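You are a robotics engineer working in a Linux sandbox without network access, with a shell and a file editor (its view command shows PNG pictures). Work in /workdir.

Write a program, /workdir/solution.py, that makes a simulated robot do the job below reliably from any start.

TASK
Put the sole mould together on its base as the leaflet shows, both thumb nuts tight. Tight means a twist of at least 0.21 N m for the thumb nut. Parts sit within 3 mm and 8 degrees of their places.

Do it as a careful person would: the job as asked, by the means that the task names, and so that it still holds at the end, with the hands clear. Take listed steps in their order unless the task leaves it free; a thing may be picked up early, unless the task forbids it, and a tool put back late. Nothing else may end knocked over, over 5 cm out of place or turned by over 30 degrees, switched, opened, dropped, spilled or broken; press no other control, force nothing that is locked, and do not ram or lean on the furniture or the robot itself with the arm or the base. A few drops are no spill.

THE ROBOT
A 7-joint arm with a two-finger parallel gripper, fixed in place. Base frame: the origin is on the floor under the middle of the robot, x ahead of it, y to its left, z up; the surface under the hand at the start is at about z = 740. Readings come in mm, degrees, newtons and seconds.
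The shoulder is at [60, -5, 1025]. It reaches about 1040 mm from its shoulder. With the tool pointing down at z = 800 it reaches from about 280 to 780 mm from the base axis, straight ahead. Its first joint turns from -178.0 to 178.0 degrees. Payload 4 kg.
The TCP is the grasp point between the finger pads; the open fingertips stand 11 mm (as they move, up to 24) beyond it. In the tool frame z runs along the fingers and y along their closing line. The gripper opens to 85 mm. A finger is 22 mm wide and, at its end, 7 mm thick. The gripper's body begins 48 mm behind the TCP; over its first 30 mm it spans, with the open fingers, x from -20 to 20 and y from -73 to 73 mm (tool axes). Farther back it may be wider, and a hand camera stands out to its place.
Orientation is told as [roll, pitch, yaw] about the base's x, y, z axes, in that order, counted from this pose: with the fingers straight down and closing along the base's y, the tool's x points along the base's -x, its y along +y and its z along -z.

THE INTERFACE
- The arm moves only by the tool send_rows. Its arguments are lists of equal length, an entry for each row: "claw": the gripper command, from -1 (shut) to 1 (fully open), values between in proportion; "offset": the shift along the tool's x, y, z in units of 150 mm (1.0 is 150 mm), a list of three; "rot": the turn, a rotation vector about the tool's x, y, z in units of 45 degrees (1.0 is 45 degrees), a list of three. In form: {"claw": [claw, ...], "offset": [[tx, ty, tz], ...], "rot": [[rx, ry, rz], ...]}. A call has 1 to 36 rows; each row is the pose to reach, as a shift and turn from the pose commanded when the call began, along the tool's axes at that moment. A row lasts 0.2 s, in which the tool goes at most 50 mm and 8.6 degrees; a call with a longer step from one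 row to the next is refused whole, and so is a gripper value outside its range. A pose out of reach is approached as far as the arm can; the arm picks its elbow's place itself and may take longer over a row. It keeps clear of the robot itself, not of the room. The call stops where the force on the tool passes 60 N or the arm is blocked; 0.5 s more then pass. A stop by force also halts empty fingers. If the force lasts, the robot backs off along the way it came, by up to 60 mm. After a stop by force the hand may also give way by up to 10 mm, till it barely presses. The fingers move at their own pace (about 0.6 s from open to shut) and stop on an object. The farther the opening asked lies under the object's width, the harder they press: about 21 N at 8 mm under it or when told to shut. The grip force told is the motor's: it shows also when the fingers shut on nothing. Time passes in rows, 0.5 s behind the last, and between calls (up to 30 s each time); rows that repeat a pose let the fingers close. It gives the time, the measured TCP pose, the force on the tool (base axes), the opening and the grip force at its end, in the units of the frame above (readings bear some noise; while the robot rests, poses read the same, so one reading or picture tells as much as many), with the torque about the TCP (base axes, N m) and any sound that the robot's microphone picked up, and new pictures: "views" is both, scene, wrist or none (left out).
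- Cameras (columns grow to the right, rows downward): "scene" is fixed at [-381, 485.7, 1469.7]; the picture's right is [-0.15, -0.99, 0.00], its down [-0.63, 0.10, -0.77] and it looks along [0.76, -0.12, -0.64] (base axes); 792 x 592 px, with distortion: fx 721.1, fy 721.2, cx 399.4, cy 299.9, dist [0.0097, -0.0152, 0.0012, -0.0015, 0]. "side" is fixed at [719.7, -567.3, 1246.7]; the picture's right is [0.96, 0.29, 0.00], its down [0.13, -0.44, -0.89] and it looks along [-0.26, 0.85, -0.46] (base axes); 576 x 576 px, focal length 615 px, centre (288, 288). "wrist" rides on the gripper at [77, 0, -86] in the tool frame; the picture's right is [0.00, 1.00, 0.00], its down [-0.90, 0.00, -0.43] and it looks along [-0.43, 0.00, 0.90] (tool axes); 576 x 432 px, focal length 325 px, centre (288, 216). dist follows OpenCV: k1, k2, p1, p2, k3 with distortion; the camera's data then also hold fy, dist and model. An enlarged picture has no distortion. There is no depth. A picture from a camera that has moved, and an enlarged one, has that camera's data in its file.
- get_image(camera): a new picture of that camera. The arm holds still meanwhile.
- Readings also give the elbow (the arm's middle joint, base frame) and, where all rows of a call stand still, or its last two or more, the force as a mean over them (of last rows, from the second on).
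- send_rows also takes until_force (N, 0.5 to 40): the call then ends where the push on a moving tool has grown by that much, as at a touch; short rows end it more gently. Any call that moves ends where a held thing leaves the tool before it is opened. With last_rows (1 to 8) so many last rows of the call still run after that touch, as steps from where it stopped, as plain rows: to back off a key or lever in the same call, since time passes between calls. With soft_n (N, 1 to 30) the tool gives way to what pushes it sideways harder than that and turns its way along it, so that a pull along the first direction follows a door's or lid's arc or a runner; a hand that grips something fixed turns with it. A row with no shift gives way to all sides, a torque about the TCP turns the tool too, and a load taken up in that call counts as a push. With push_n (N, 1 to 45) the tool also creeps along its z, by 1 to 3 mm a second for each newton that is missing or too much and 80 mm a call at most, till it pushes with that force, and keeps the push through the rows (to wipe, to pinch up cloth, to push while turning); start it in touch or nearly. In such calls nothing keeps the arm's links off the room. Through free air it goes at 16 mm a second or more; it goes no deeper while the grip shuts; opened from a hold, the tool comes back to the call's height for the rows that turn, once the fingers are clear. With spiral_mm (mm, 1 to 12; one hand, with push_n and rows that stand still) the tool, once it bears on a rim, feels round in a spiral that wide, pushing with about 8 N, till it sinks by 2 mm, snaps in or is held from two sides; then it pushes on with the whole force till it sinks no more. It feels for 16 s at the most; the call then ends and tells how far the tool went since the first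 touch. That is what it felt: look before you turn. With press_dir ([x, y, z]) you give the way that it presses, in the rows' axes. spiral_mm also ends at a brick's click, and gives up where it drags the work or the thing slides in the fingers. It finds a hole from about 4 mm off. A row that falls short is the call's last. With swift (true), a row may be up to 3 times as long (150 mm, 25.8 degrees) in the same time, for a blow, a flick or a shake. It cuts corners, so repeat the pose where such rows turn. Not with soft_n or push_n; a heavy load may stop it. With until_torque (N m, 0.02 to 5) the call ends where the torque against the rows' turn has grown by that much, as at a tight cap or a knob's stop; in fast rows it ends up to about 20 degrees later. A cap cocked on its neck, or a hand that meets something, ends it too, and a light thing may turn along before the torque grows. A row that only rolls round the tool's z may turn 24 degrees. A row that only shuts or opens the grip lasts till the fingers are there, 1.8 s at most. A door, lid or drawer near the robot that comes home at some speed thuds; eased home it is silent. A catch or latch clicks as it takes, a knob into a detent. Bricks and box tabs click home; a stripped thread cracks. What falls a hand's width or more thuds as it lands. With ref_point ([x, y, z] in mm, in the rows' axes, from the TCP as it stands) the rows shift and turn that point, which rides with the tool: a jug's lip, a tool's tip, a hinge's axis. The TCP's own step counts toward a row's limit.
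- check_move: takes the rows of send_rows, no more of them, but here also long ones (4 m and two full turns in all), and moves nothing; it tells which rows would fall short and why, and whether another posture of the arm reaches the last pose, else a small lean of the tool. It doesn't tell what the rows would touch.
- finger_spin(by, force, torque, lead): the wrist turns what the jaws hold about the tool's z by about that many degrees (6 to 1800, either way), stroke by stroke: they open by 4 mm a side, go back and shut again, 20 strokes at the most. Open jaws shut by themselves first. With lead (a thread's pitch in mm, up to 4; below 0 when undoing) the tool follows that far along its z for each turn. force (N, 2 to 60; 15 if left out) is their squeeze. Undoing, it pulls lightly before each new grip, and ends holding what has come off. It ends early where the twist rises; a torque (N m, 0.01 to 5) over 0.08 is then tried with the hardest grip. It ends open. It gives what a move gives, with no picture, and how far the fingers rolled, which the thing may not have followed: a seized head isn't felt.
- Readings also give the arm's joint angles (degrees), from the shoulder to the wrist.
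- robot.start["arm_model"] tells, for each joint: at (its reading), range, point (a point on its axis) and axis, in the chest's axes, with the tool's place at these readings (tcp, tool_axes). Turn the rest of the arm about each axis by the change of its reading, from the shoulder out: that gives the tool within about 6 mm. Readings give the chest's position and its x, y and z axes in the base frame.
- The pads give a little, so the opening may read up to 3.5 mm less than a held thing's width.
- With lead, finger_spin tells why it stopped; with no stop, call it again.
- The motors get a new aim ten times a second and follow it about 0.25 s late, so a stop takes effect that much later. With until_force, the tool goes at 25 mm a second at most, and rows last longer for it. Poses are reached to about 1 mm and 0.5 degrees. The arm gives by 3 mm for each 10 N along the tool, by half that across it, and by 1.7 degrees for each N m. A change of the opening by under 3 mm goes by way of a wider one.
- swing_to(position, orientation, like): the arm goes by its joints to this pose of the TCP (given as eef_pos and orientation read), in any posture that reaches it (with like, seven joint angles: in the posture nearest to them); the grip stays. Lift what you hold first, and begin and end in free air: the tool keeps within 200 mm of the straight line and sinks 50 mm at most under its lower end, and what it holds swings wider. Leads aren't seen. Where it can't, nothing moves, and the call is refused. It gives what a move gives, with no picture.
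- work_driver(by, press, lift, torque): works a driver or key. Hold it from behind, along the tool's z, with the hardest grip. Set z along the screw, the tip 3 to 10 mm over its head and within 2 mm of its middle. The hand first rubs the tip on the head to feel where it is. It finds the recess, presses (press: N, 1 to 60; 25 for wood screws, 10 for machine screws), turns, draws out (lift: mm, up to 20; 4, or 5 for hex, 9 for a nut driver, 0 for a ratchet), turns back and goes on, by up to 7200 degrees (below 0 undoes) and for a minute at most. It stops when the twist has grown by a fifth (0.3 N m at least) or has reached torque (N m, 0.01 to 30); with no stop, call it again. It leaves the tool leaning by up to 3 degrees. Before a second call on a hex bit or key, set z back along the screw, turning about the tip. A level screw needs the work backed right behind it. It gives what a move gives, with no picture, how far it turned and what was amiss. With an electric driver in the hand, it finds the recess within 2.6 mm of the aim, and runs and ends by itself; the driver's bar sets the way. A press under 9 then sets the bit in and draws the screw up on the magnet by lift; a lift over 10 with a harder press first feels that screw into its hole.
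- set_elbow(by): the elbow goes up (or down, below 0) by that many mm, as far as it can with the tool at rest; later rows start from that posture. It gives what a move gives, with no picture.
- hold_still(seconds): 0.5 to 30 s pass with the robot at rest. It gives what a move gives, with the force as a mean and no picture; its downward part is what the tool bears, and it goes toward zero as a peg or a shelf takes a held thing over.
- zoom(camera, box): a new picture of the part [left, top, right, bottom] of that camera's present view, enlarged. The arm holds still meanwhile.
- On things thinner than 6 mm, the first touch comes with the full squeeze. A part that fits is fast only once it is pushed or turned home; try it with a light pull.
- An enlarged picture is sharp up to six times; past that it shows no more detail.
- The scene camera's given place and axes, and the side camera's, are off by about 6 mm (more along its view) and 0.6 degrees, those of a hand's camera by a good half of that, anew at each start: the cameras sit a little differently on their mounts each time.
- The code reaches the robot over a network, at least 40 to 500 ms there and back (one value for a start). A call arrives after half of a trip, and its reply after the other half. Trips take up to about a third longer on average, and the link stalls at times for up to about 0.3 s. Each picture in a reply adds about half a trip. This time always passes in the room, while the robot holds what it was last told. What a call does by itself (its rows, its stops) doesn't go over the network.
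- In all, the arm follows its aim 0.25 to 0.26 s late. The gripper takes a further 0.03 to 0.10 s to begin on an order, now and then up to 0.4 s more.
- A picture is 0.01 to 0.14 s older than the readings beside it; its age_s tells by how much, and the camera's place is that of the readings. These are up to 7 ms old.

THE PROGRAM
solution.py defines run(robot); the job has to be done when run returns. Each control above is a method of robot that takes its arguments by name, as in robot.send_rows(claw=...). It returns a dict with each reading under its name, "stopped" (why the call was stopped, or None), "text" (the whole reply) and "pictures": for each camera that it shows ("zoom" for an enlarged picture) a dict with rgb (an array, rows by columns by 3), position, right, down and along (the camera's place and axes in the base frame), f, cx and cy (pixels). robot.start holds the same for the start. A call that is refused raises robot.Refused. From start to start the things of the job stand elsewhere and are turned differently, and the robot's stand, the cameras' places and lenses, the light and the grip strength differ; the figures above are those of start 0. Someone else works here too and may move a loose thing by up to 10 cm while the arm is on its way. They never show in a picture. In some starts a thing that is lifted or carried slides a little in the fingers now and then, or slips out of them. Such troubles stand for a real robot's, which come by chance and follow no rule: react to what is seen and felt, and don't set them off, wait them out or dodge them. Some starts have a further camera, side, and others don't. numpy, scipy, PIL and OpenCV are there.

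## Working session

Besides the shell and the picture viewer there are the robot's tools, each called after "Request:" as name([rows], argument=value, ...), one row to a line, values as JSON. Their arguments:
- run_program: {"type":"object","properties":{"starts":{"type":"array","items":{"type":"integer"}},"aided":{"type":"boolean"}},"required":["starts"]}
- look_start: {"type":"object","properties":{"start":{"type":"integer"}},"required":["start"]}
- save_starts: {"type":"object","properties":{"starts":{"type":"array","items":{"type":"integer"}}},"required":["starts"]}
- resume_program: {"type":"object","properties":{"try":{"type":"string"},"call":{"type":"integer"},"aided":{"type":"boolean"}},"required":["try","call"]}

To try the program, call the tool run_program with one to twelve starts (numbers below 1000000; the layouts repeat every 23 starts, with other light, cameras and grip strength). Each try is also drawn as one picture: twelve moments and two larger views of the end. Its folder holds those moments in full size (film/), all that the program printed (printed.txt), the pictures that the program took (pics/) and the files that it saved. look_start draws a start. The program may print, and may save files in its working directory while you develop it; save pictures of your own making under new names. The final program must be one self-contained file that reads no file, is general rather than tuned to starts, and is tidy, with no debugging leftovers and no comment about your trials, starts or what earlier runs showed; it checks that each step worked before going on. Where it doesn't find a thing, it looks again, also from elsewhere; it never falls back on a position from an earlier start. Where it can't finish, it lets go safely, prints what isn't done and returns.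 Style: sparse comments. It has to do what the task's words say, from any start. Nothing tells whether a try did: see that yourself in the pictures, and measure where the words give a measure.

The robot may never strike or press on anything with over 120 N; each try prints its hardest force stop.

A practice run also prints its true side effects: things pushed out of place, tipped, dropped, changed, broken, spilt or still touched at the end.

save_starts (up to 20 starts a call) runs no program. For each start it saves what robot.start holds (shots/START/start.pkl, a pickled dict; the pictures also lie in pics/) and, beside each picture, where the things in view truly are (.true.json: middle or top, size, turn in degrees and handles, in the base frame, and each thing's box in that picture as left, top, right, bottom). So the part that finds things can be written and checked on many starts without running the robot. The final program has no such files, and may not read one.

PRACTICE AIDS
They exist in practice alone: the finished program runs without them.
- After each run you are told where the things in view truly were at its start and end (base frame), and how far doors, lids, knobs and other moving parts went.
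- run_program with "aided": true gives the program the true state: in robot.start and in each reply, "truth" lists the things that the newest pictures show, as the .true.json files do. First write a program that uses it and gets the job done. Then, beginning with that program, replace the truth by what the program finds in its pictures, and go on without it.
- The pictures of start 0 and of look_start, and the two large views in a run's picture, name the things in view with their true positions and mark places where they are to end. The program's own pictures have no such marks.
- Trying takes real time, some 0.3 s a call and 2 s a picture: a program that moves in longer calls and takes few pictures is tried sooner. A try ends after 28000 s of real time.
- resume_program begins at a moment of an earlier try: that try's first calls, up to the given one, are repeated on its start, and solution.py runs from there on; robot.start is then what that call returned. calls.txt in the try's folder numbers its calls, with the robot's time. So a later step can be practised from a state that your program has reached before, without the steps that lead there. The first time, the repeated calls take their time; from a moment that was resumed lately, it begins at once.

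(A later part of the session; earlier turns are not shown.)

```bash
cd /workdir/dev; cat e_plan.py e2_fallen.py
```

```text
# ---------------------------------------------------------------- planning

TILTS = (0, 8, -8, 16, 24, -16, 32, 40, 48, 56)
LEANS = (0, 7, -7, 14, -14, 20, -20)
HAND_BLOCKS = [block((38, -45, 45, -62), (46, -46, 46, -200)), block((16, -18, 18, -70), (16, -18, 18, -100)) + [78, 0, 0],
               block((12, -18, 18, -95), (12, -18, 18, -125)) - [50, 0, 0], block((20, -48, 48, -145), (20, -48, 48, -170)) + [60, 0, 0]]
BARRED = 100
GROUND_LOW, GROUND_CELL = np.array([-1000.0, -1100.0]), 5.0


class Thing:
    """A part in the room; once mounted, its place is kept against its host."""

    def __init__(self, shape, place, host=None, fallen=False):
        self.shape, self.place, self.host, self.fallen = shape, place, host, fallen

    @property
    def pose(self):
        return self.host.pose @ self.place if self.host else self.place


@lru_cache(None)
def hand_points(opening):
    weights = [np.kron([1 - c, c], np.kron([1 - a, a], [1 - b, b]))
               for a in np.linspace(0, 1, 6) for b in (0, 0.5, 1) for c in (0, 0.1, 0.3, 0.6, 1)]
    y, tip = opening / 2, tip_reach(opening)
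    knuckle = block((14, y + 10, y + 29, tip - 44), (16, y, y + 31, tip - 60))
    return np.vstack([np.array(weights) @ corners for corners in [*finger_blocks(opening), knuckle, knuckle * [1, -1, 1], *HAND_BLOCKS]])


def layers(prism, T):
    """Flat polygons that make up a prism as it is seen from above."""
    if abs(T[2, 2]) < 0.5:
        corners = apply(T, prism.corners)
        return [lifted(cv2.convexHull(corners[:, :2].astype(np.float32))[:, 0], corners[:, 2].max())]
    return [apply(T, lifted(prism.outline, z)) for z in (prism.levels if slant(T) > 3 else [prism.high])]


def stamp(mask, polygons, low, cell, value=1):
    for polygon in polygons:
        cv2.fillPoly(mask, [np.round((polygon[:, :2] - low) * 8 / cell).astype(np.int32)], value, shift=3)
    return mask


class Relief:
    """The heights of the things round a place, and the grips that have failed. What isn't seen to be table may be a wall."""

    def __init__(self, things, centre, table, off_table, fumbles):
        self.low, self.table, self.off_table, self.fumbles = centre[:2] - 220, table, off_table, fumbles
        self.heights = np.full((440, 440), table, np.float32)
        for thing in (t for t in things if norm(t.pose[:2, 3] - centre[:2]) < 400):
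            axis = thing.pose[:3, 2]
            slope = axis[:2] / axis[2] if abs(axis[2]) >= 0.5 else np.zeros(2)
            for layer in (layer for prism in thing.shape.prisms for layer in layers(prism, thing.pose)):
                row, column = np.nonzero(stamp(np.zeros((440, 440), np.uint8), [layer], self.low, 1))
                top = layer[0, 2] - (np.c_[column, row] + self.low - layer[0, :2]) @ slope
                self.heights[row, column] = np.maximum(self.heights[row, column], top)
        self.near, self.wide = (cv2.dilate(self.heights, cv2.getStructuringElement(cv2.MORPH_ELLIPSE, (n, n))) for n in (3, 9))
        self.solid = cv2.erode(self.heights, cv2.getStructuringElement(cv2.MORPH_ELLIPSE, (9, 9)))

    def under(self, points, heights):
        column, row = np.clip(np.round(points[:, :2] - self.low).astype(int), 0, 439).T
        return heights[row, column]

    def outside(self, points):
        """How far the points are from what is known to be table."""
        return sample(self.off_table, (points[:, :2] - GROUND_LOW) / GROUND_CELL + 0.5)

    def cost(self, T, opening):
        """What it takes to put the tool there: BARRED or more if it can't be done."""
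        effort = max(strain(T), strain(raised(T, 70)))
        if effort > 1.15:
            return BARRED * effort
        points = apply(T, hand_points(round(opening)))
        near, wide = ((self.under(points, heights) - points[:, 2]).max() for heights in (self.near, self.wide))
        outside = self.outside(points)
        wall = np.max((outside > 5) * (self.table + 20 + 1.4 * outside - points[:, 2]))
        tried = sum(apart(T, F) < 30 and abs(T[:3, 1] @ F[:3, 1]) > 0.9 and T[:3, 2] @ F[:3, 2] > 0.97 for F in self.fumbles)
        return BARRED * (near > 0.3) + 0.6 * (wide > 0.3) + min(wall / 20, 2) + 0.3 * effort + 10 * max(effort - 0.9, 0) + 1.5 * tried ** 2


def headings(shape):
    return [turn(z=a) for a in range(0, 360, 360 // shape.turns if shape.turns else 15)]


def holds(shape, leans=(0,)):
    """The tool's poses on a part, with the width that it grips and how awkward each one is."""
    for tilt, lean, (rank, (x, y, direction, width, tip)) in product(TILTS, leans, enumerate(shape.grips)):
        height = (2 + abs(np.sin(np.radians(lean))) * (width / 2 + 6) if lean else tip) + 11 * abs(np.sin(np.radians(tilt)))
        for flip in (90, -90) if shape.turns == 1 else (90,):
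            fingers = flat(x, y, height, direction + flip) @ DOWN @ shift(0.18 * tilt) @ turn(x=lean) @ turn(y=tilt)
            yield fingers @ shift(z=-tip_reach(width)), width, 0.5 * rank + max(tilt / 16, -tilt / 7) + abs(lean) / 3


class Plan:
    """How to take a part from its pose to a seat or, with none given, just to lift it."""

    def __init__(self, shape, pose, source, seat=None, target=None):
        self.cost = np.inf
        for grip, width, awkward in holds(shape, LEANS if seat is None and shape in (RED, BLUE) else (0,)):
            if awkward >= self.cost:
                continue
            picks = [pose @ spin @ grip for spin in headings(shape)]
            shut = [source.cost(T, width + 5) if shape.drop else 0 for T in picks]
            cost, i, gap = min((max(source.cost(T, width + gap), shut[i]) + 3 / gap, i, gap)
                               for i, T in enumerate(picks) for gap in (16, 8))
            cost += awkward + (0 if seat is None else drop_off(shape, seat, inv(grip), width, target)[0])
            if cost < self.cost:
                self.cost, self.spin, self.grip, self.width, self.opening = cost, headings(shape)[i], grip, width, width + gap

    def pick(self, pose):
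        return pose @ self.spin @ self.grip


def drop_off(shape, seat, hold, width, relief):
    """The cost of putting a held part on the seat, the heading that is best for it and the room to open."""
    cost, i, gap = min((relief.cost(raised(seat @ spin @ inv(hold), shape.drop), width + gap - 6) + 2 / gap, i, gap)
                       for i, spin in enumerate(headings(shape)) for gap in (10, 4))
    return cost, seat @ headings(shape)[i], gap


def stroke(nut, relief):
    """The tool's first and last hold on a nut for one clockwise stroke, as a pose and an angle."""
    options = []
    for grip, width, awkward in holds(NUT):
        costs = [relief.cost(nut @ spin @ grip, width + 12) for spin in headings(NUT)]
        for first in range(24):
            for count in range(3, 13):
                worst = max(costs[first - k] for k in range(count + 1))
                options.append((worst + awkward + 12 / count, 15 * count, headings(NUT)[first] @ grip))
    return min(options, key=lambda option: option[0])


def vantage(target, distance, roll, tilt):
    """A pose of the tool from which its camera sees the target over the fingers."""
    camera = tool_pose(target, roll, tilt) @ CAMERA
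    camera[:3, 3] = target
    T = camera @ shift(0, 0.1 * distance, -distance) @ inv(CAMERA)
    for _ in range(30):
        if strain(T) > 0.85:
            T = shift(*polar(radius(T[:3, 3]) * 0.96 + 20, azimuth(T[:3, 3]), T[2, 3]) - T[:3, 3]) @ T
    return T


# ---------------------------------------------------------------- fallen parts

@lru_cache(None)
def attitudes(shape):
    """The ways that a part may come to lie, about its middle."""
    big, found = shape.size > 60, []
    for tilt in (0, 8, 16, 24, 90, 180) if big else np.arange(0, 181, 22.5):
        ring = 1 if tilt % 180 == 0 else 8 if big else int(16 * np.sin(np.radians(tilt)))
        for about in np.arange(ring if shape.turns else 1) * 360 / ring:
            for yaw in np.arange(0, 360 / max(shape.turns, 1) if shape.turns or ring > 1 else 1, 5 if big else 15):
                found.append(turn(z=yaw) @ turn(y=tilt) @ turn(z=about) @ shift(*-shape.middle))
    return found


def flipped(shape, T, x=180, y=0, z=0):
    return T @ shift(*shape.middle) @ turn(x, y, z) @ shift(*-shape.middle)


def unlike(shape, A, B):
    """How far apart two poses put the part's points."""
    points = shape.corners[::7] if shape.turns else shape.middle + np.outer([-1, 1], UP) * shape.size
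    return norm(apply(A, points) - apply(B, points)).max()


class Silhouette(View):
    """A view cut down to one colour, in which a shiny part shows its outline alone."""
    tolerance = 1.5

    def __init__(self, view, colour, things):
        self.__dict__.update(view.__dict__)
        base = things[0]
        self.skin, plate = view.colour(colour), view.hidden([base]) > view.hidden()
        if colour == 'black':
            self.skin[(view.chroma[..., 2] < view.light[2] - 0.9) & (view.hidden() == 0)] = 1
        elif colour == 'grey':
            # Steel that doesn't lie level mirrors the table and looks dark.
            self.skin[(view.chroma[..., 2] < view.light[2] - 0.62) & (view.hidden(things) == 0)] = 1
        bare = view.chroma[plate & (view.colour('navy') > 0)]
        if len(bare) > 100:
            self.skin[plate & (norm((view.chroma - np.median(bare, axis=0)) * [2, 2, 1]) < 0.33)] = 0
        self.explained = view.hidden([t for t in things if t.shape.colour == colour])
        if colour in PRINTS:
            cv2.fillPoly(self.explained, [view.project(apply(base.pose, lifted(PRINTS[colour], PLATE))).astype(np.int32)], 1)
        self.glow = cv2.GaussianBlur(self.skin, (0, 0), 1.2)[..., None].repeat(3, 2) + 1

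    def body(self, shape, T):
        mask = np.zeros_like(self.hand)
        for prism in shape.prisms:
            cv2.fillConvexPoly(mask, cv2.convexHull(self.project(apply(T, prism.corners)).astype(np.int32)), 1)
        return mask

    def edges(self, shape, T, hidden, floor=0):
        edges, seen = super().edges(shape, T, hidden, floor)
        inside = cv2.erode(self.body(shape, T), np.ones((5, 5)))
        return edges[sample(inside, self.project(apply(T, edges[:, :3]))) == 0], seen

    def overlap(self, shape, T, hidden):
        """The colour well inside the outline, less that just outside it."""
        body, scale = self.body(shape, T), self.f / norm(T[:3, 3] - self.eye)
        depth = (cv2.distanceTransform(body, cv2.DIST_L2, 3) - cv2.distanceTransform(1 - body, cv2.DIST_L2, 3)) / scale
        inner, outer = (self.skin[zone & (hidden == 0)] for zone in (depth > 2.5, abs(depth + 3.5) < 1.5))
        return inner.mean() * (1 - outer.mean()) if len(inner) and len(outer) else 0.0


class Search:
    """Looks in several views for a part that may lie in any way."""

    def __init__(self, views, shape, things, relief):
        self.views, self.shape, self.things, self.relief = views, shape, things, relief
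        self.outlines = [Silhouette(view, shape.colour, things) for view in views]
        inside = shape.middle + 0.8 * (shape.surface - shape.middle) if shape.size < 60 else lifted(shape.skin, shape.middle[2])
        self.inside = np.random.default_rng(0).permutation(inside)

    def suspects(self, tries):
        """Groups of places where the part's middle may be, first those whose colour nothing else explains."""
        shape, relief = self.shape, self.relief
        cell = np.clip(shape.size / 8, 2, 6)
        steps = np.arange(10, 430, cell).astype(int)
        column, row, z = (a.ravel() for a in np.meshgrid(steps, steps, relief.table + np.arange(2, 80, cell)))
        highest = cv2.dilate(relief.heights, np.ones((int(shape.size) * 2,) * 2))
        keep = (z > relief.solid[row, column] + 1) & (z < highest[row, column] + min(shape.size, 30))
        places = np.c_[relief.low + np.c_[column, row], z][keep]
        places = places[relief.outside(places) < 15]
        seen, tinted, fresh = np.zeros((3, len(places)))
        for view in self.outlines:
            uv = view.project(places)
            visible = sample(view.skyline(self.things), uv, 9999) < places[:, 2]
            solid = cv2.morphologyEx(cv2.morphologyEx(view.skin, cv2.MORPH_OPEN, np.ones((3, 3))), cv2.MORPH_CLOSE, np.ones((13, 13)))
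            colour = visible * sample(solid, uv)
            seen, tinted, fresh = seen + visible, tinted + colour, fresh + colour * (sample(view.explained, uv) == 0)
        keep = (tinted > 1.5) & (tinted > 0.6 * seen)
        places, weights = places[keep], (0.02 + (fresh[keep] / seen[keep]) ** 2) * (tinted[keep] / seen[keep]) ** 3
        for _ in range(tries):
            if not len(places):
                return
            probes = places[::1 + len(places) // 400]
            heaps = np.array([weights[group].sum() for group in cKDTree(places).query_ball_point(probes, 0.7 * shape.size)])
            heaps *= (heaps * cell ** 3 > 0.004 * shape.size ** 3) / (1 + norm(probes[:, :2] - relief.low - 220) / 100)
            if not heaps.any():
                return
            near = norm(places - probes[heaps.argmax()]) < max(30, shape.size)
            yield places[near]
            places, weights = places[~near], weights[~near]

    def rough_poses(self, places):
        """The poses round these places that agree best with the edges and colours of the views."""
        shape, centre, sights, scored, best = self.shape, places.mean(0), [], [], []
        for view, outline in zip(self.views, self.outlines):
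            uv, scale = view.project(centre), view.f / norm(centre - view.eye)
            if (uv > 10).all() and (uv < view.size - 10).all():
                seen, stride = 1 - view.hidden().astype(np.float32), np.array([1, view.size[0]])
                maps = edge_maps(170 * view.glow ** 0.25, seen, 1 + 2 * int(np.clip(shape.size / 14, 1.5, 4) * scale))
                sights.append((view, uv, stride, view.project(places).astype(int) @ stride, maps, np.maximum(outline.skin, 0.6 * (1 - seen))))
        for attitude in attitudes(shape) if sights else ():
            T = shift(*centre) @ attitude
            inside = apply(T, self.inside[:16])
            tint = np.mean([skin.take(at[:, None] + np.round(view.project(inside) - uv).astype(int) @ stride, mode='clip').mean(1)
                            for view, uv, stride, at, _, skin in sights], axis=0)
            keep, score = np.argsort(-tint)[:150], 0
            if tint[keep[0]] < 0.5:
                continue
            for view, uv, stride, at, maps, _ in sights:
                edges = np.vstack([prism.edges(apply(inv(T), view.eye)) for prism in shape.prisms])
                edges = edges[::1 + len(edges) // 50]
                points = view.project(apply(T, edges[:, :3]))
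                along = view.project(apply(T, edges[:, :3] + 0.1 * edges[:, 3:6])) - points
                bins = np.round(np.arctan2(along[:, 1], along[:, 0]) * 12 / np.pi + 6).astype(int) % 12
                offsets = bins * maps[0].size + np.round(points - uv).astype(int) @ stride
                score = score + maps.take(at[keep, None] + offsets, mode='clip').mean(1) / len(sights)
            score *= 0.3 + 0.7 * np.minimum(tint[keep] / 0.85, 1)
            scored.append((score.max(), shift(*places[keep[score.argmax()]]) @ attitude))
        for score, T in sorted(scored, key=lambda s: -s[0])[:200]:
            if len(best) < 8 and score > 0.25 and all(unlike(shape, T, other) > 0.3 * shape.size for other in best):
                best.append(T)
        return best

    def fit(self, guess, span=4):
        """A fit in all views and axes. Its merit is low unless it has the part's colour and rests on something."""
        shape, relief = self.shape, self.relief
        shiny = shape in (PIN, PLUG, BUSH, NUT) and 30 < slant(guess) < 150
        lying = shiny and abs(slant(guess) - 90) < 0.5
        top = apply(guess, shape.corners)[:, 2].max()
        first, *more = [(view, view.hidden(self.things, top)) for view in (self.outlines if shiny else self.views)]
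        for span in (span, span / 2, 2):
            fit = Fit(first[0], shape, guess, FREE * [1, 1, 1, 0.5, 1e-4 if lying else 1, 1], first[1], span, more=more)
            guess = fit.pose
            if fit.support < 0.3:
                break
        fit.merit = 0.0
        known = [apply(t.pose, shape.middle) for t in self.things if t.shape is shape]
        if len(fit.matches) < 2 or any(norm(apply(guess, shape.middle) - middle) < 7 for middle in known):
            return fit
        if shiny:
            overlap = np.mean([m.view.overlap(shape, guess, m.view.hidden(self.things, top)) for m in fit.matches])
            fit.support = (0.4 * fit.support + 0.6 * overlap) * (1 if lying else 0.92)
        points = apply(guess, shape.surface)
        sunk = np.percentile(relief.under(points, relief.solid) - points[:, 2], 98)
        afloat = (points[:, 2] - relief.under(points, relief.wide)).min()
        shown = np.hstack([sample(np.dstack([1 - view.hand, view.skin, view.skin > view.explained]).astype(np.float32),
                                  view.project(apply(guess, self.inside))).T for view in self.outlines]).sum(1) + 1e-9
        fit.merit = (fit.support * np.clip(1.3 - max(sunk, afloat) / 8, 0, 1) * min(0.2 + 1.1 * shown[1] / shown[0], 1)
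                     * min(0.8 + 0.3 * shown[2] / shown[1], 1))
        return fit

    def turned(self, guess):
        """Fits of a pose and of those that are half a turn from it."""
        halves = 180 * np.eye(3)[:3 if self.shape.turns else 1]
        return [self.fit(T) for T in (guess, *(flipped(self.shape, guess, *half) for half in halves))]

    def best(self, tries=8):
        """The best fit at each place where the part may be, the surest first."""
        shape, best = self.shape, []
        for places in self.suspects(tries):
            fits = [self.fit(T, max(4, shape.size / 7)) for T in self.rough_poses(places)]
            for T in [fit.pose for fit in sorted(fits, key=lambda f: -f.support)[:1] if fit.support > 0.45]:
                best.append(max(fits + self.turned(T), key=lambda f: f.merit))
            if best and best[-1].merit > 0.82:
                break
        return sorted(best, key=lambda f: -f.merit)


def rests(shape):
    """The ways to lay a part on the table, each with the quarter turns that are left till it is upright."""
    sides = [90, -90]
    if shape.turns:
        hull = Prism(cv2.convexHull(shape.face.outline.astype(np.float32))[:, 0].astype(float), 0, 1)
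        broad = norm(np.roll(hull.outline, -1, 0) - hull.outline) > 30
        sides = [a for a in np.degrees(np.arctan2(*hull.walls[broad].T[::-1]))
                 if any(abs(np.cos(np.radians(a - grip[2]))) < 0.2 for grip in shape.grips)]
    ways = [(0, np.eye(4)), (0 if shape in REVERSIBLE else 2, turn(x=180)), *[(1, turn(y=90) @ turn(z=-a)) for a in sides]]
    return [(left, shift(*-apply(R, shape.middle)[:2], -apply(R, shape.corners)[:, 2].min()) @ R) for left, R in ways]


def pinches(shape):
    """Frames on a part whose y the fingers can close along: with the width, the points touched and how unsure that is."""
    for x, y, direction, width, tip in shape.grips[:2 if shape.turns else 1]:
        prism = min(shape.prisms, key=lambda p: abs(np.clip(tip + 5, p.low, p.high) - tip - 5))
        heights = np.arange(prism.low + 0.5, prism.high)
        upright = np.outer(heights - heights.mean(), UP)
        yield flat(x, y, heights.mean(), direction + 90), width, upright, 0
    if shape is not LID:
        yield shift(*shape.middle) @ turn(x=90), shape.height, np.insert(disc(3)[::6], 1, 0, axis=1), 0 if shape.turns else 2
    for direction, offset in product(range(0, 180, 15), range(-40, 41, 20)) if shape.turns and shape is not LID else ():
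        frame = flat(*shape.middle, direction) @ shift(offset)
        rim = apply(inv(frame), lifted(shape.face.rim[0], 0))
        sides = rim[abs(rim[:, 0]) < 9, 1]
        if abs(offset) < shape.size / 2 and len(sides) and 10 < np.ptp(sides) < 58:
            yield frame @ shift(y=(sides.min() + sides.max()) / 2), np.ptp(sides), upright, 4 + abs(offset) / 20


def strain_of_tilt(R):
    """How awkward it is for the hand to work on the table in this attitude."""
    tilt, lean = np.degrees(np.arctan2(R[2, 0], -R[2, 2])), abs(np.degrees(np.arcsin(np.clip(R[2, 1], -1, 1))))
    return max(tilt / 30, -tilt / 20) + lean / 6 + BARRED * (not -42 < tilt < 59 or lean > 24)


class Regrip:
    """How to take a fallen or hemmed-in part so that it can be laid down as nearly upright as may be.

    The first relief is with the part and the second without it. The hand may lean less than the part, which
    then rights itself between the fingers.
    """

    def __init__(self, shape, pose, source, others):
        self.cost, lowest = np.inf, apply(pose, shape.corners)[:, 2].min()
        tips = np.array([(x, 0, z) for x in np.arange(-24, 25, 1.5) for z in np.arange(-20, 36, 1.0)])
        options = sorted(self.options(shape, pose), key=lambda option: option[0])
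        # The fingertips ride up over a slim round part unless they reach well past its axis.
        pad = 10 if shape in (PIN, PLUG) else 12
        for awkward, left, rest, width, patch, hand, skewed in options[:1500]:
            if awkward + 1 > min(self.cost, BARRED):
                break
            corners = np.array([(x, s * (width / 2 + y), 0) for x in (-11, 0, 11) for y in (2, 7, 11.5) for s in (-1, 1)])
            points = apply(pose @ skewed, (tips[:, None] + corners).reshape(-1, 3))
            below, beside = ((points[:, 2] - others.under(points, heights)).reshape(len(tips), -1).min(1) for heights in (others.near, others.wide))
            below = np.minimum(below, points[:, 2].reshape(len(tips), -1).min(1) - lowest)
            after = apply(rest @ hand, tips)[:, 2] + (corners @ (rest @ hand)[2, :3]).min() + 2 * (shape is WASHER)
            touched = patch - tips[:, None]
            touched = np.clip(np.minimum(11 - abs(touched[..., 0]), pad - abs(touched[..., 2] + 12)) / 1.5, 0, 1).sum(1)
            loss = 8 / (touched + 0.01) + norm(tips - [0, 0, 6]) / 25 + 1 / np.clip(np.minimum(below, after), 0.01, 4) + 0.7 * (beside < 0.3)
            for i in {np.argmin(loss + BARRED * ((below < floor) | (after < 1))) for floor in (0.8, 5)}:
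                depth = shift(*tips[i] - [0, 0, tip_reach(width)])
                if awkward + loss[i] < self.cost and touched[i] >= 2:
                    cost, gap = min((source.cost(pose @ skewed @ depth, width + gap) + 6 / gap, gap) for gap in (18, 8))
                    if awkward + loss[i] + cost < self.cost:
                        self.cost, self.left, self.rest = awkward + loss[i] + cost, left, rest
                        self.reach, self.grip, self.width, self.opening = skewed @ depth, hand @ depth, width, width + gap

    @staticmethod
    def options(shape, pose):
        """The hand's attitudes on the part that suit both taking it and laying it down."""
        spins, ways = [turn()] if shape.turns else headings(shape), rests(shape)
        for (frame, width, patch, unsure), angle, roll in product(pinches(shape), range(0, 360, 5), (0, 180)):
            hand = frame @ turn(y=angle) @ turn(z=roll)
            placings = [(12 * left + strain_of_tilt(rest @ hand), left, rest) for left, rest in ways if unsure < 4 or left != 1]
            placing, left, rest = min(placings, key=lambda option: option[0])
            for spin in spins if placing < BARRED else ():
                T = pose @ spin @ hand
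                lean = np.degrees(np.arctan2(T[2, 1], -T[2, 2]))
                for skew in {0, *np.clip(round(lean), [-10, -22], [10, 22])} if shape.turns and abs(lean) > 6 else (0,):
                    skewed = spin @ hand @ turn(x=skew)
                    awkward = unsure + placing + strain_of_tilt(pose @ skewed) + abs(skew) / 4
                    if awkward < BARRED and strain(pose @ skewed) < 1.3:
                        yield awkward, left, rest, width, apply(inv(hand) @ frame, patch), hand, skewed

    def pick(self, pose):
        return pose @ self.reach


def taper_lead(view, pose):
    """How much longer a lying pin's taper is at its top than at its foot; below 0 if it lies the other way round."""
    eye = apply(inv(pose), view.eye)
    angles = np.arctan2(eye[1], eye[0]) + np.radians(np.arange(-45, 46, 5))
    arc, spreads = 4.4 * np.c_[np.cos(angles), np.sin(angles)], []
    for end in (1, PIN.height - 1):
        tone = sample(view.glow ** 0.3, view.project(apply(pose, [lifted(arc, end + z) for z in np.arange(-4.5, 4.5, 0.15)])))
        change = norm(tone[2:] - tone[:-2]).mean(1)
        change = np.maximum(change - 0.15 * change.max(), 1e-9)
        spreads.append(0.15 * change.sum() ** 2 / (change ** 2).sum())
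    return spreads[1] - spreads[0]


def lettering(view, top):
    """The share of a plug's upper end that is taken up by dark strokes, as of its size number."""
    xy, uv = plan_view(view, top[:2] - 9, top[:2] + 9, 0.15, top[2])
    tone = np.log(sample(view.glow, uv)[..., :2].sum(2))
    brass = cv2.morphologyEx(sample(view.colour('brass'), uv), cv2.MORPH_CLOSE, np.ones((11, 11))) > 0.5
    depth = cv2.distanceTransform(np.pad(brass, 1).astype(np.uint8), cv2.DIST_L2, 3)[1:-1, 1:-1]
    middle = xy[depth > 0.9 * depth.max()].mean(0) if brass.any() else top[:2]
    return (cv2.morphologyEx(tone, cv2.MORPH_BLACKHAT, np.ones((11, 11)))[norm(xy - middle) < 3.8] > 0.5).mean()
```

```bash
cd /workdir/dev; sed -n 1,330p f_job.py
```

```text
# ---------------------------------------------------------------- the job

ANY_HEIGHT = LEVEL + [0, 0, 6, 0, 0, 0]
SEARCH_ORDER = (RACK, LID, RED, BLUE, WAIST, BALL, HEEL, TOE, NUT, BUSH, CORE, PLUG, PIN, WASHER)
CARRY_HEIGHT = 84
THREAD, PITCH, TIGHT, FIRM = 6.5, 1.25, 0.25, 0.31
ASIDE = [np.zeros(2)] * 2 + [*disc(0.8)[::8], *disc(1.6)[3::6], *disc(2.5)[::4]]


class Job:
    def __init__(self, robot):
        self.robot, self.arm = robot, Arm(robot)
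        self.mount, self.light, self.table = np.eye(4), None, 740.0
        self.things, self.fumbles, self.held, self.regrip, self.tight = [], [], None, None, set()
        self.ground = np.zeros((441, 421), np.uint8)
        first = robot.start['pictures']['wrist']
        self.setback = ((self.arm.pose @ CAMERA)[2, 3] - first['position'][2]) / first['along'][2]

    # ------------------------------------------------------------ moving and looking

    def hanging(self, T):
        """How far the fingers, or what they hold, reach under the TCP."""
        points = [[0, 0, 26]]
        if self.arm.load:
            points += [p for prism in self.held.shape.prisms for z in (prism.low, prism.high)
                       for p in apply(self.held.place, lifted(prism.outline, z))]
        return T[2, 3] - apply(T, points)[:, 2].min()

    def clear(self, T):
        """The pose, raised till it clears all that is on the table."""
        return raised(T, max(0, self.table + CARRY_HEIGHT + self.hanging(T) - T[2, 3]))

    def unwind(self):
        """Brings a contorted arm back into its plain posture, high over the table."""
        arm = self.arm
        arm.follow(arm.route([within_reach(raised(self.clear(arm.aim), 100))], 24))
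        plain = [raised(self.clear(tool_pose(polar(r, azimuth(arm.aim[:3, 3]), self.table), 0)), 130) for r in (480, 600)]
        for T in [arm.aim, *plain] if strain(arm.aim) < 0.8 else plain:
            if arm.swing(T) and not arm.contorted():
                break

    def move(self, goal, opening=None):
        arm = self.arm
        for _ in range(3):
            if arm.contorted():
                self.unwind()
            stops = [self.clear(T) for T in (arm.aim, goal) if self.clear(T)[2, 3] > T[2, 3] + 1]
            short = arm.follow(arm.route([*stops, goal], 24 if arm.load else 42), opening)
            if arm.reply['stopped']:
                raise Trouble('the arm was stopped on its way')
            arm.lift_elbow()
            if not short:
                break

    def view(self, picture):
        """The picture's view, its told place moved along its axis to where the hand carries the camera."""
        position = np.array(picture['position']) + self.setback * np.array(picture['along'])
        return View({**picture, 'position': position}, self.arm.width, self.mount, self.light)

    def look(self):
        view = self.view(self.robot.get_image(camera='wrist')['pictures']['wrist'])
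        self.light = view.light
        self.arm.agree_with(view.tool)
        return view

    def look_from(self, T):
        self.move(self.clear(T))
        if not self.arm.load and self.arm.opening < 85:
            self.arm.grip(85)
        return self.look()

    def sweep(self, height=230):
        """Pictures of the whole table, to both sides till it ends."""
        views, start = [], azimuth(self.robot.start['eef_pos'])
        for way in (1, -1):
            for k in range(way < 0, 6):
                angle, rings = np.clip(start + 30 * way * k, -100, 100), [(400, 25), (620, 33)]
                pair = [self.look_from(tool_pose(polar(r, angle, self.table + height), 0, tilt))
                        for r, tilt in rings[::1 - k % 2 * 2]]
                views += pair
                ahead = np.array([polar(r, angle + way * a, self.table) for r in range(300, 850, 20) for a in (20, 25)])
                if way * angle == 100 or max(sample(view.colour('table'), view.project(ahead)).mean() for view in pair) < 0.04:
                    break
        return views

    def look_round(self, place):
        return [self.look_from(vantage(place, 270, roll, tilt)) for roll, tilt in ((-70, 0), (0, 16), (70, 0))]

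    # ------------------------------------------------------------ keeping stock

    def survey(self):
        for height in (230, 190, 270):
            try:
                views = self.sweep(height)
                self.find_base(views)
                return self.take_stock(views)
            except Trouble as trouble:
                print(f'Looking again: {trouble}.')
        raise Stuck('the base was not found')

    def find_base(self, views):
        fits = [fit for view in views for fit in find(view, BASE, self.table, ANY_HEIGHT)]
        if not fits:
            raise Trouble('the base is not in sight')
        pose = max(fits, key=lambda f: f.quality * f.seen).pose
        for roll, tilt, aside in ((-105, 0, 0), (-35, 25, 45), (35, 0, -45), (105, 20, 0), (0, 12, -45), (0, 5, 45)):
            views.append(self.look_from(vantage(apply(pose, [0, 0, PLATE]), 250, roll, tilt) @ shift(y=aside)))
            for fit in find(views[-1], BASE, pose[2, 3], ANY_HEIGHT, pose[:3, 3], 130)[:1]:
                fits.append(fit)
                pose = flat(*fit.pose[:2, 3], self.table, heading(fit.pose))
        fits = [Fit(fit.view, BASE, fit.pose, [9, 9, 9, 2, 2, 2], span=2) for fit in fits if apart(fit.pose, pose) < 20]
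        if len(fits) < 4:
            raise Trouble('the base is not seen clearly')
        mount, pose, miss = calibrate(fits)
        self.note('mount', round(self.setback, 1), len(fits), np.round(unscrew(mount), 2).tolist(), pose[:3, 3], round(heading(pose), 2), round(miss, 2))
        if miss > 1.5:
            raise Trouble('the views of the base disagree')
        self.mount, self.table, self.base = mount, pose[2, 3], Thing(BASE, pose)
        self.things = [self.base]
        for view in views:
            view.remount(self.mount)

    def of(self, shape, loose=True):
        return [t for t in self.things if t.shape is shape and not (loose and t.host)]

    def missing(self, shape):
        wanted = max(1, sum(step[0] is shape for step in STEPS))
        return wanted > len(self.of(shape, False)) + bool(self.arm.load and self.held.shape is shape)

    def taken(self, pose):
        """Whether a known thing fills that place."""
        return any(cv2.pointPolygonTest(prism.outline.astype(np.float32), point[:2].tolist(), True) > -3 and point[2] < prism.high - 2
                   for thing in self.things if thing.shape is not RACK or pose[2, 3] < self.table + 2
                   for point in [apply(inv(thing.pose), pose[:3, 3])] for prism in thing.shape.prisms)

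    def floor(self, shape, pose):
        """The height under which a part in a hole is out of sight."""
        return self.table + 20 if shape is PIN and pose[2, 3] > self.table + 2 else 0

    def votes(self, views, shape, T):
        """How many of the views show the shape standing at that place."""
        return sum(bool(find(view, shape, T[2, 3], near=T[:3, 3], within=4, floor=self.floor(shape, T))) for view in views)

    def racked(self, views, shape):
        """The slots of the rack that are seen to hold a part which isn't in stock."""
        for T in (rack.pose @ shift(*slot) for rack in self.of(RACK) for slot in RACKED.get(shape, ())):
            if not self.taken(T) and any(self.votes([view], shape, T) for view in views):
                yield T

    def standing(self, views, shape, z):
        """The poses in which a part that isn't in stock is seen to stand on the height z, the sure ones first."""
        fits = []
        for view in views:
            fits += find(view, shape, z)
            yield from (fit.pose for fit in fits if fit.quality * fit.seen > 0.85 and not self.taken(fit.pose))
        yield from (fit.pose for fit in sorted(fits, key=lambda f: -f.quality * f.seen) if not self.taken(fit.pose))

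    def take_stock(self, views):
        """Lists the parts that the views show, and what they show of the table."""
        for shape in SEARCH_ORDER:
            poses = chain(self.racked(views, shape), self.standing(views, shape, self.table))
            while self.missing(shape) and (pose := next(poses, None)) is not None:
                self.things.append(Thing(shape, pose))
        for view in views:
            _, uv = plan_view(view, GROUND_LOW, GROUND_LOW + GROUND_CELL * (np.array(self.ground.shape[::-1]) - 1), GROUND_CELL, self.table)
            self.ground |= sample(view.colour('table'), uv) > 0.7
        for thing in self.things:
            stamp(self.ground, layers(thing.shape.face, thing.pose), GROUND_LOW, GROUND_CELL)
        solid = cv2.morphologyEx(self.ground, cv2.MORPH_CLOSE, np.ones((9, 9)))
        self.off_table = cv2.distanceTransform(1 - solid, cv2.DIST_L2, 3) * GROUND_CELL
        self.note('stock')

    def search(self, shape):
        """Looks for a missing part, first round the hand and then all over the table."""
        last = np.r_[self.arm.pose[:2, 3], self.table]
        for height in (None, 200, None, 250):
            views = self.sweep(height) if height else self.look_round(last)
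            for pose in self.racked(views, shape):
                return self.things.append(Thing(shape, pose))
            areas = [polar(r, a, self.table) for r in (450, 700) for a in range(-100, 101, 25)] if height else [last]
            fits = []
            for area in sorted(areas, key=lambda area: norm(area - last)):
                relief, near = self.relief(shift(*area)), [view for view in views if norm(view.eye[:2] - area[:2]) < 350]
                if len(near) > 1 and all(fit.merit < 0.82 for fit in fits):
                    fits += Search(near, shape, self.things, relief).best()
            self.note('found', shape.name, [(round(f.merit, 2), apply(f.pose, shape.middle), round(slant(f.pose))) for f in fits])
            if any(self.inspect(shape, fit.pose) for fit in sorted(fits, key=lambda f: -f.merit)[:3] if fit.merit > 0.5):
                return
            for z in (self.table, self.table + PLATE) if shape is PIN else (self.table,):
                for pose in islice((T for T in self.standing(views, shape, z) if self.votes(views, shape, T) > 1), 2):
                    if self.votes(self.look_round(pose[:3, 3]), shape, pose) > 1 + (shape is PIN):
                        return self.things.append(Thing(shape, pose)) if shape is PIN else self.admit(shape, pose)
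        raise Stuck(f'the {shape.name} was not found')

    def inspect(self, shape, guess):
        """Looks closely at what may be a missing part; tells whether it was, and has been taken into stock."""
        middle = apply(guess, shape.middle)
        views = [self.look_from(vantage(middle, 215 + 0.5 * shape.size, roll, tilt)) for roll, tilt in ((-85, -6), (0, 10), (85, -6))]
        search = Search(views, shape, self.things, self.relief(shift(*middle)))
        fits = search.turned(guess)
        if max(fit.merit for fit in fits) < 0.82:
            fits += search.best(3)
        best = max(fits, key=lambda f: f.merit)
        self.note('inspect', shape.name, [round(f.merit, 2) for f in fits], apply(best.pose, shape.middle), best.pose[:3, 2] * 100)
        if best.merit > 0.68:
            mirrored = shape is PLUG and best.pose[:3, 2] @ guess[:3, 2] < 0
            self.admit(shape, flipped(shape, best.pose) if mirrored else best.pose)
        return best.merit > 0.68

    def magnify(self, place, reach):
        """An enlarged picture of a place, from above."""
        view = self.look_from(vantage(place, 170, 0, 20))
        middle, half = view.project(place), reach * view.f / norm(place - view.eye)
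        box = np.clip([middle - half, middle + half], 0, view.size).astype(int).ravel().tolist()
        return self.view(self.robot.zoom(camera='wrist', box=box)['pictures']['zoom'])

    def admit(self, shape, pose):
        """Takes a part back into stock, after making sure which end is which."""
        middle, on_end = apply(pose, shape.middle), abs(pose[2, 2]) > 0.7
        if shape is PLUG and on_end:
            top = middle + UP * shape.height / 2
            ink = lettering(self.magnify(top, 20), top)
            self.note('ink', ink)
            wrong = (ink > 0.06) != (pose[2, 2] > 0)
        elif shape is PIN and not on_end:
            lead = taper_lead(self.magnify(middle, 34), pose)
            self.note('taper', lead)
            wrong = lead < 0
        else:
            wrong = shape in REVERSIBLE and pose[2, 2] < 0
        pose = flipped(shape, pose) if wrong else pose
        relief = self.relief(pose)
        under = relief.under(apply(pose, shape.surface), relief.solid)
        floor = max(float(np.median(under)), self.table)
        level = slant(pose) < (12 if np.ptp(under) < 1 and shape.size < 60 else 2.5) and abs(middle[2] - floor - shape.middle[2]) < 3.5
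        if level and (floor < self.table + 1 or shape.drop):
            pose = flat(*middle[:2], floor, heading(pose)) @ shift(*-shape.middle[:2])
        elif np.ptp(relief.under(apply(pose, shape.surface), relief.wide)) < 1:
            pose = raised(pose, np.clip(floor - apply(pose, shape.corners)[:, 2].min(), -3, 3))
        self.things.append(Thing(shape, pose, fallen=not level or floor > self.table + 1))

    def relief(self, pose, without=None):
        return Relief([t for t in self.things if t is not without], pose[:3, 3], self.table, self.off_table, self.fumbles)

    def spot(self, thing, view, within):
        """Looks for a loose thing round its last place and takes over what is seen."""
        pose, others = thing.pose, [t for t in self.of(thing.shape) if t is not thing]
        fits = find(view, thing.shape, pose[2, 3], near=pose[:3, 3], within=within, floor=self.floor(thing.shape, pose))
        fits = [fit for fit in fits if all(apart(fit.pose, t.pose) > 10 for t in others)]
        if fits:
            thing.place = min((fits[0].pose @ spin for spin in headings(thing.shape)), key=lambda T: abs(heading(inv(pose) @ T)))
        return bool(fits)

    def screen(self, view, thing, *more):
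        """The pixels in which the fingers, their load or other parts of the mould hide the thing."""
        bodies = [t for t in (*self.things, *more) if (t.host or t.fallen) and t is not thing]
        if self.arm.load:
            bodies.append(Thing(self.held.shape, view.tool @ self.held.place))
        return view.hidden(bodies, thing.pose[2, 3] + thing.shape.face.high)

    def track(self, thing, view, *more):
        """Renews the pose of the base or of a part on it; tells whether the view shows it well enough for that."""
        fit = Fit(view, thing.shape, thing.pose, hidden=self.screen(view, thing, *more), span=2 if thing.host else 3)
        self.note('track', fit, thing)
        if fit.quality < 0.6 or fit.seen < 0.06:
            return False
        change = unscrew(inv(thing.pose) @ fit.pose)
        trust = 1 if norm(change[:2]) > 2 else np.clip(2.5 * fit.seen, 0.4, 0.9)
        thing.place = thing.place @ screw(trust * change)
        return True

    def glimpses(self, view):
        """Poses of the tool near this view's from which the base shows past the load, the best first."""
        rated, wrist = [], posture(view.tool)[1][4]
        for x, y, z, roll in product((-110, -55, 0, 55, 110), (-110, -55, 0, 55, 110), (0, 60), (0, -40, 40)):
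            T = self.clear(flat(*view.tool[:3, 3] + [x, y, z], roll) @ shift(*-view.tool[:3, 3]) @ view.tool)
            if strain(T) < 0.9 and abs(posture(T)[1][4] - wrist) < 45:
                other = view.moved(T)
                seen = other.edges(BASE, self.base.pose, self.screen(other, self.base))[1]
                rated.append((norm([x, y, z, 2 * roll]) / 1000 - min(seen, 0.35), T))
        return [T for _, T in sorted(rated, key=lambda option: option[0])]

    def track_base(self, view):
        """Makes sure of the base's pose, from other sides if need be; tells whether this view did."""
        if self.track(self.base, view):
            return True
        for T in self.glimpses(view)[:4]:
            if self.track(self.base, self.look_from(T)):
                return False
        last = self.base.pose
        for view in self.look_round(last[:3, 3]):
            for guess in [fit.pose for fit in find(view, BASE, self.table, near=last[:3, 3], within=140)] + [last]:
                self.base.place = guess
                fit = Fit(view, BASE, guess, hidden=self.screen(view, self.base), span=8)
                if fit.quality > 0.7 and fit.seen > 0.2:
                    self.base.place = fit.pose
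                    return False
        raise Trouble('the base is not where it was')

    # ------------------------------------------------------------ handling

    def take(self, thing, seat):
        """Grips the thing so that it can go to the seat; tells whether there was such a grip."""
        shape = thing.shape
        for _ in range(3):
            before = thing.pose
            plan = Plan(shape, before, self.relief(before), seat, self.relief(seat, thing))
            direct = plan.cost < 10
            if not direct:
                plan = Plan(shape, before, self.relief(before))
            self.note('plan', plan, direct)
            if plan.cost > BARRED:
                thing.fallen = True
                raise Trouble(f'the {shape.name} is hemmed in')
            view = self.look_from(raised(plan.pick(before), 110 if shape.reach > 50 else 75))
            if not self.spot(thing, view, 8) and not (before[2, 3] < self.table + 2 and self.spot(thing, view, 130)):
                self.things.remove(thing)
                raise Trouble(f'the {shape.name} is not where it was')
            self.note('seen', view, thing, before)
            if apart(before, thing.pose) < 8 and (not shape.turns or abs(heading(inv(before) @ thing.pose)) < 8):
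                break
        self.grasp(thing, plan)
        return direct

    def grasp(self, thing, plan):
        arm, shape, pick = self.arm, thing.shape, plan.pick(thing.pose)
        self.things.remove(thing)
        self.fumbles.append(pick)
        arm.line(raised(pick, 40), opening=plan.opening)
        if arm.line(raised(pick, -0.6 * shape.drop), step=3, until_force=5) and arm.pose[2, 3] > pick[2, 3] + 3:
```

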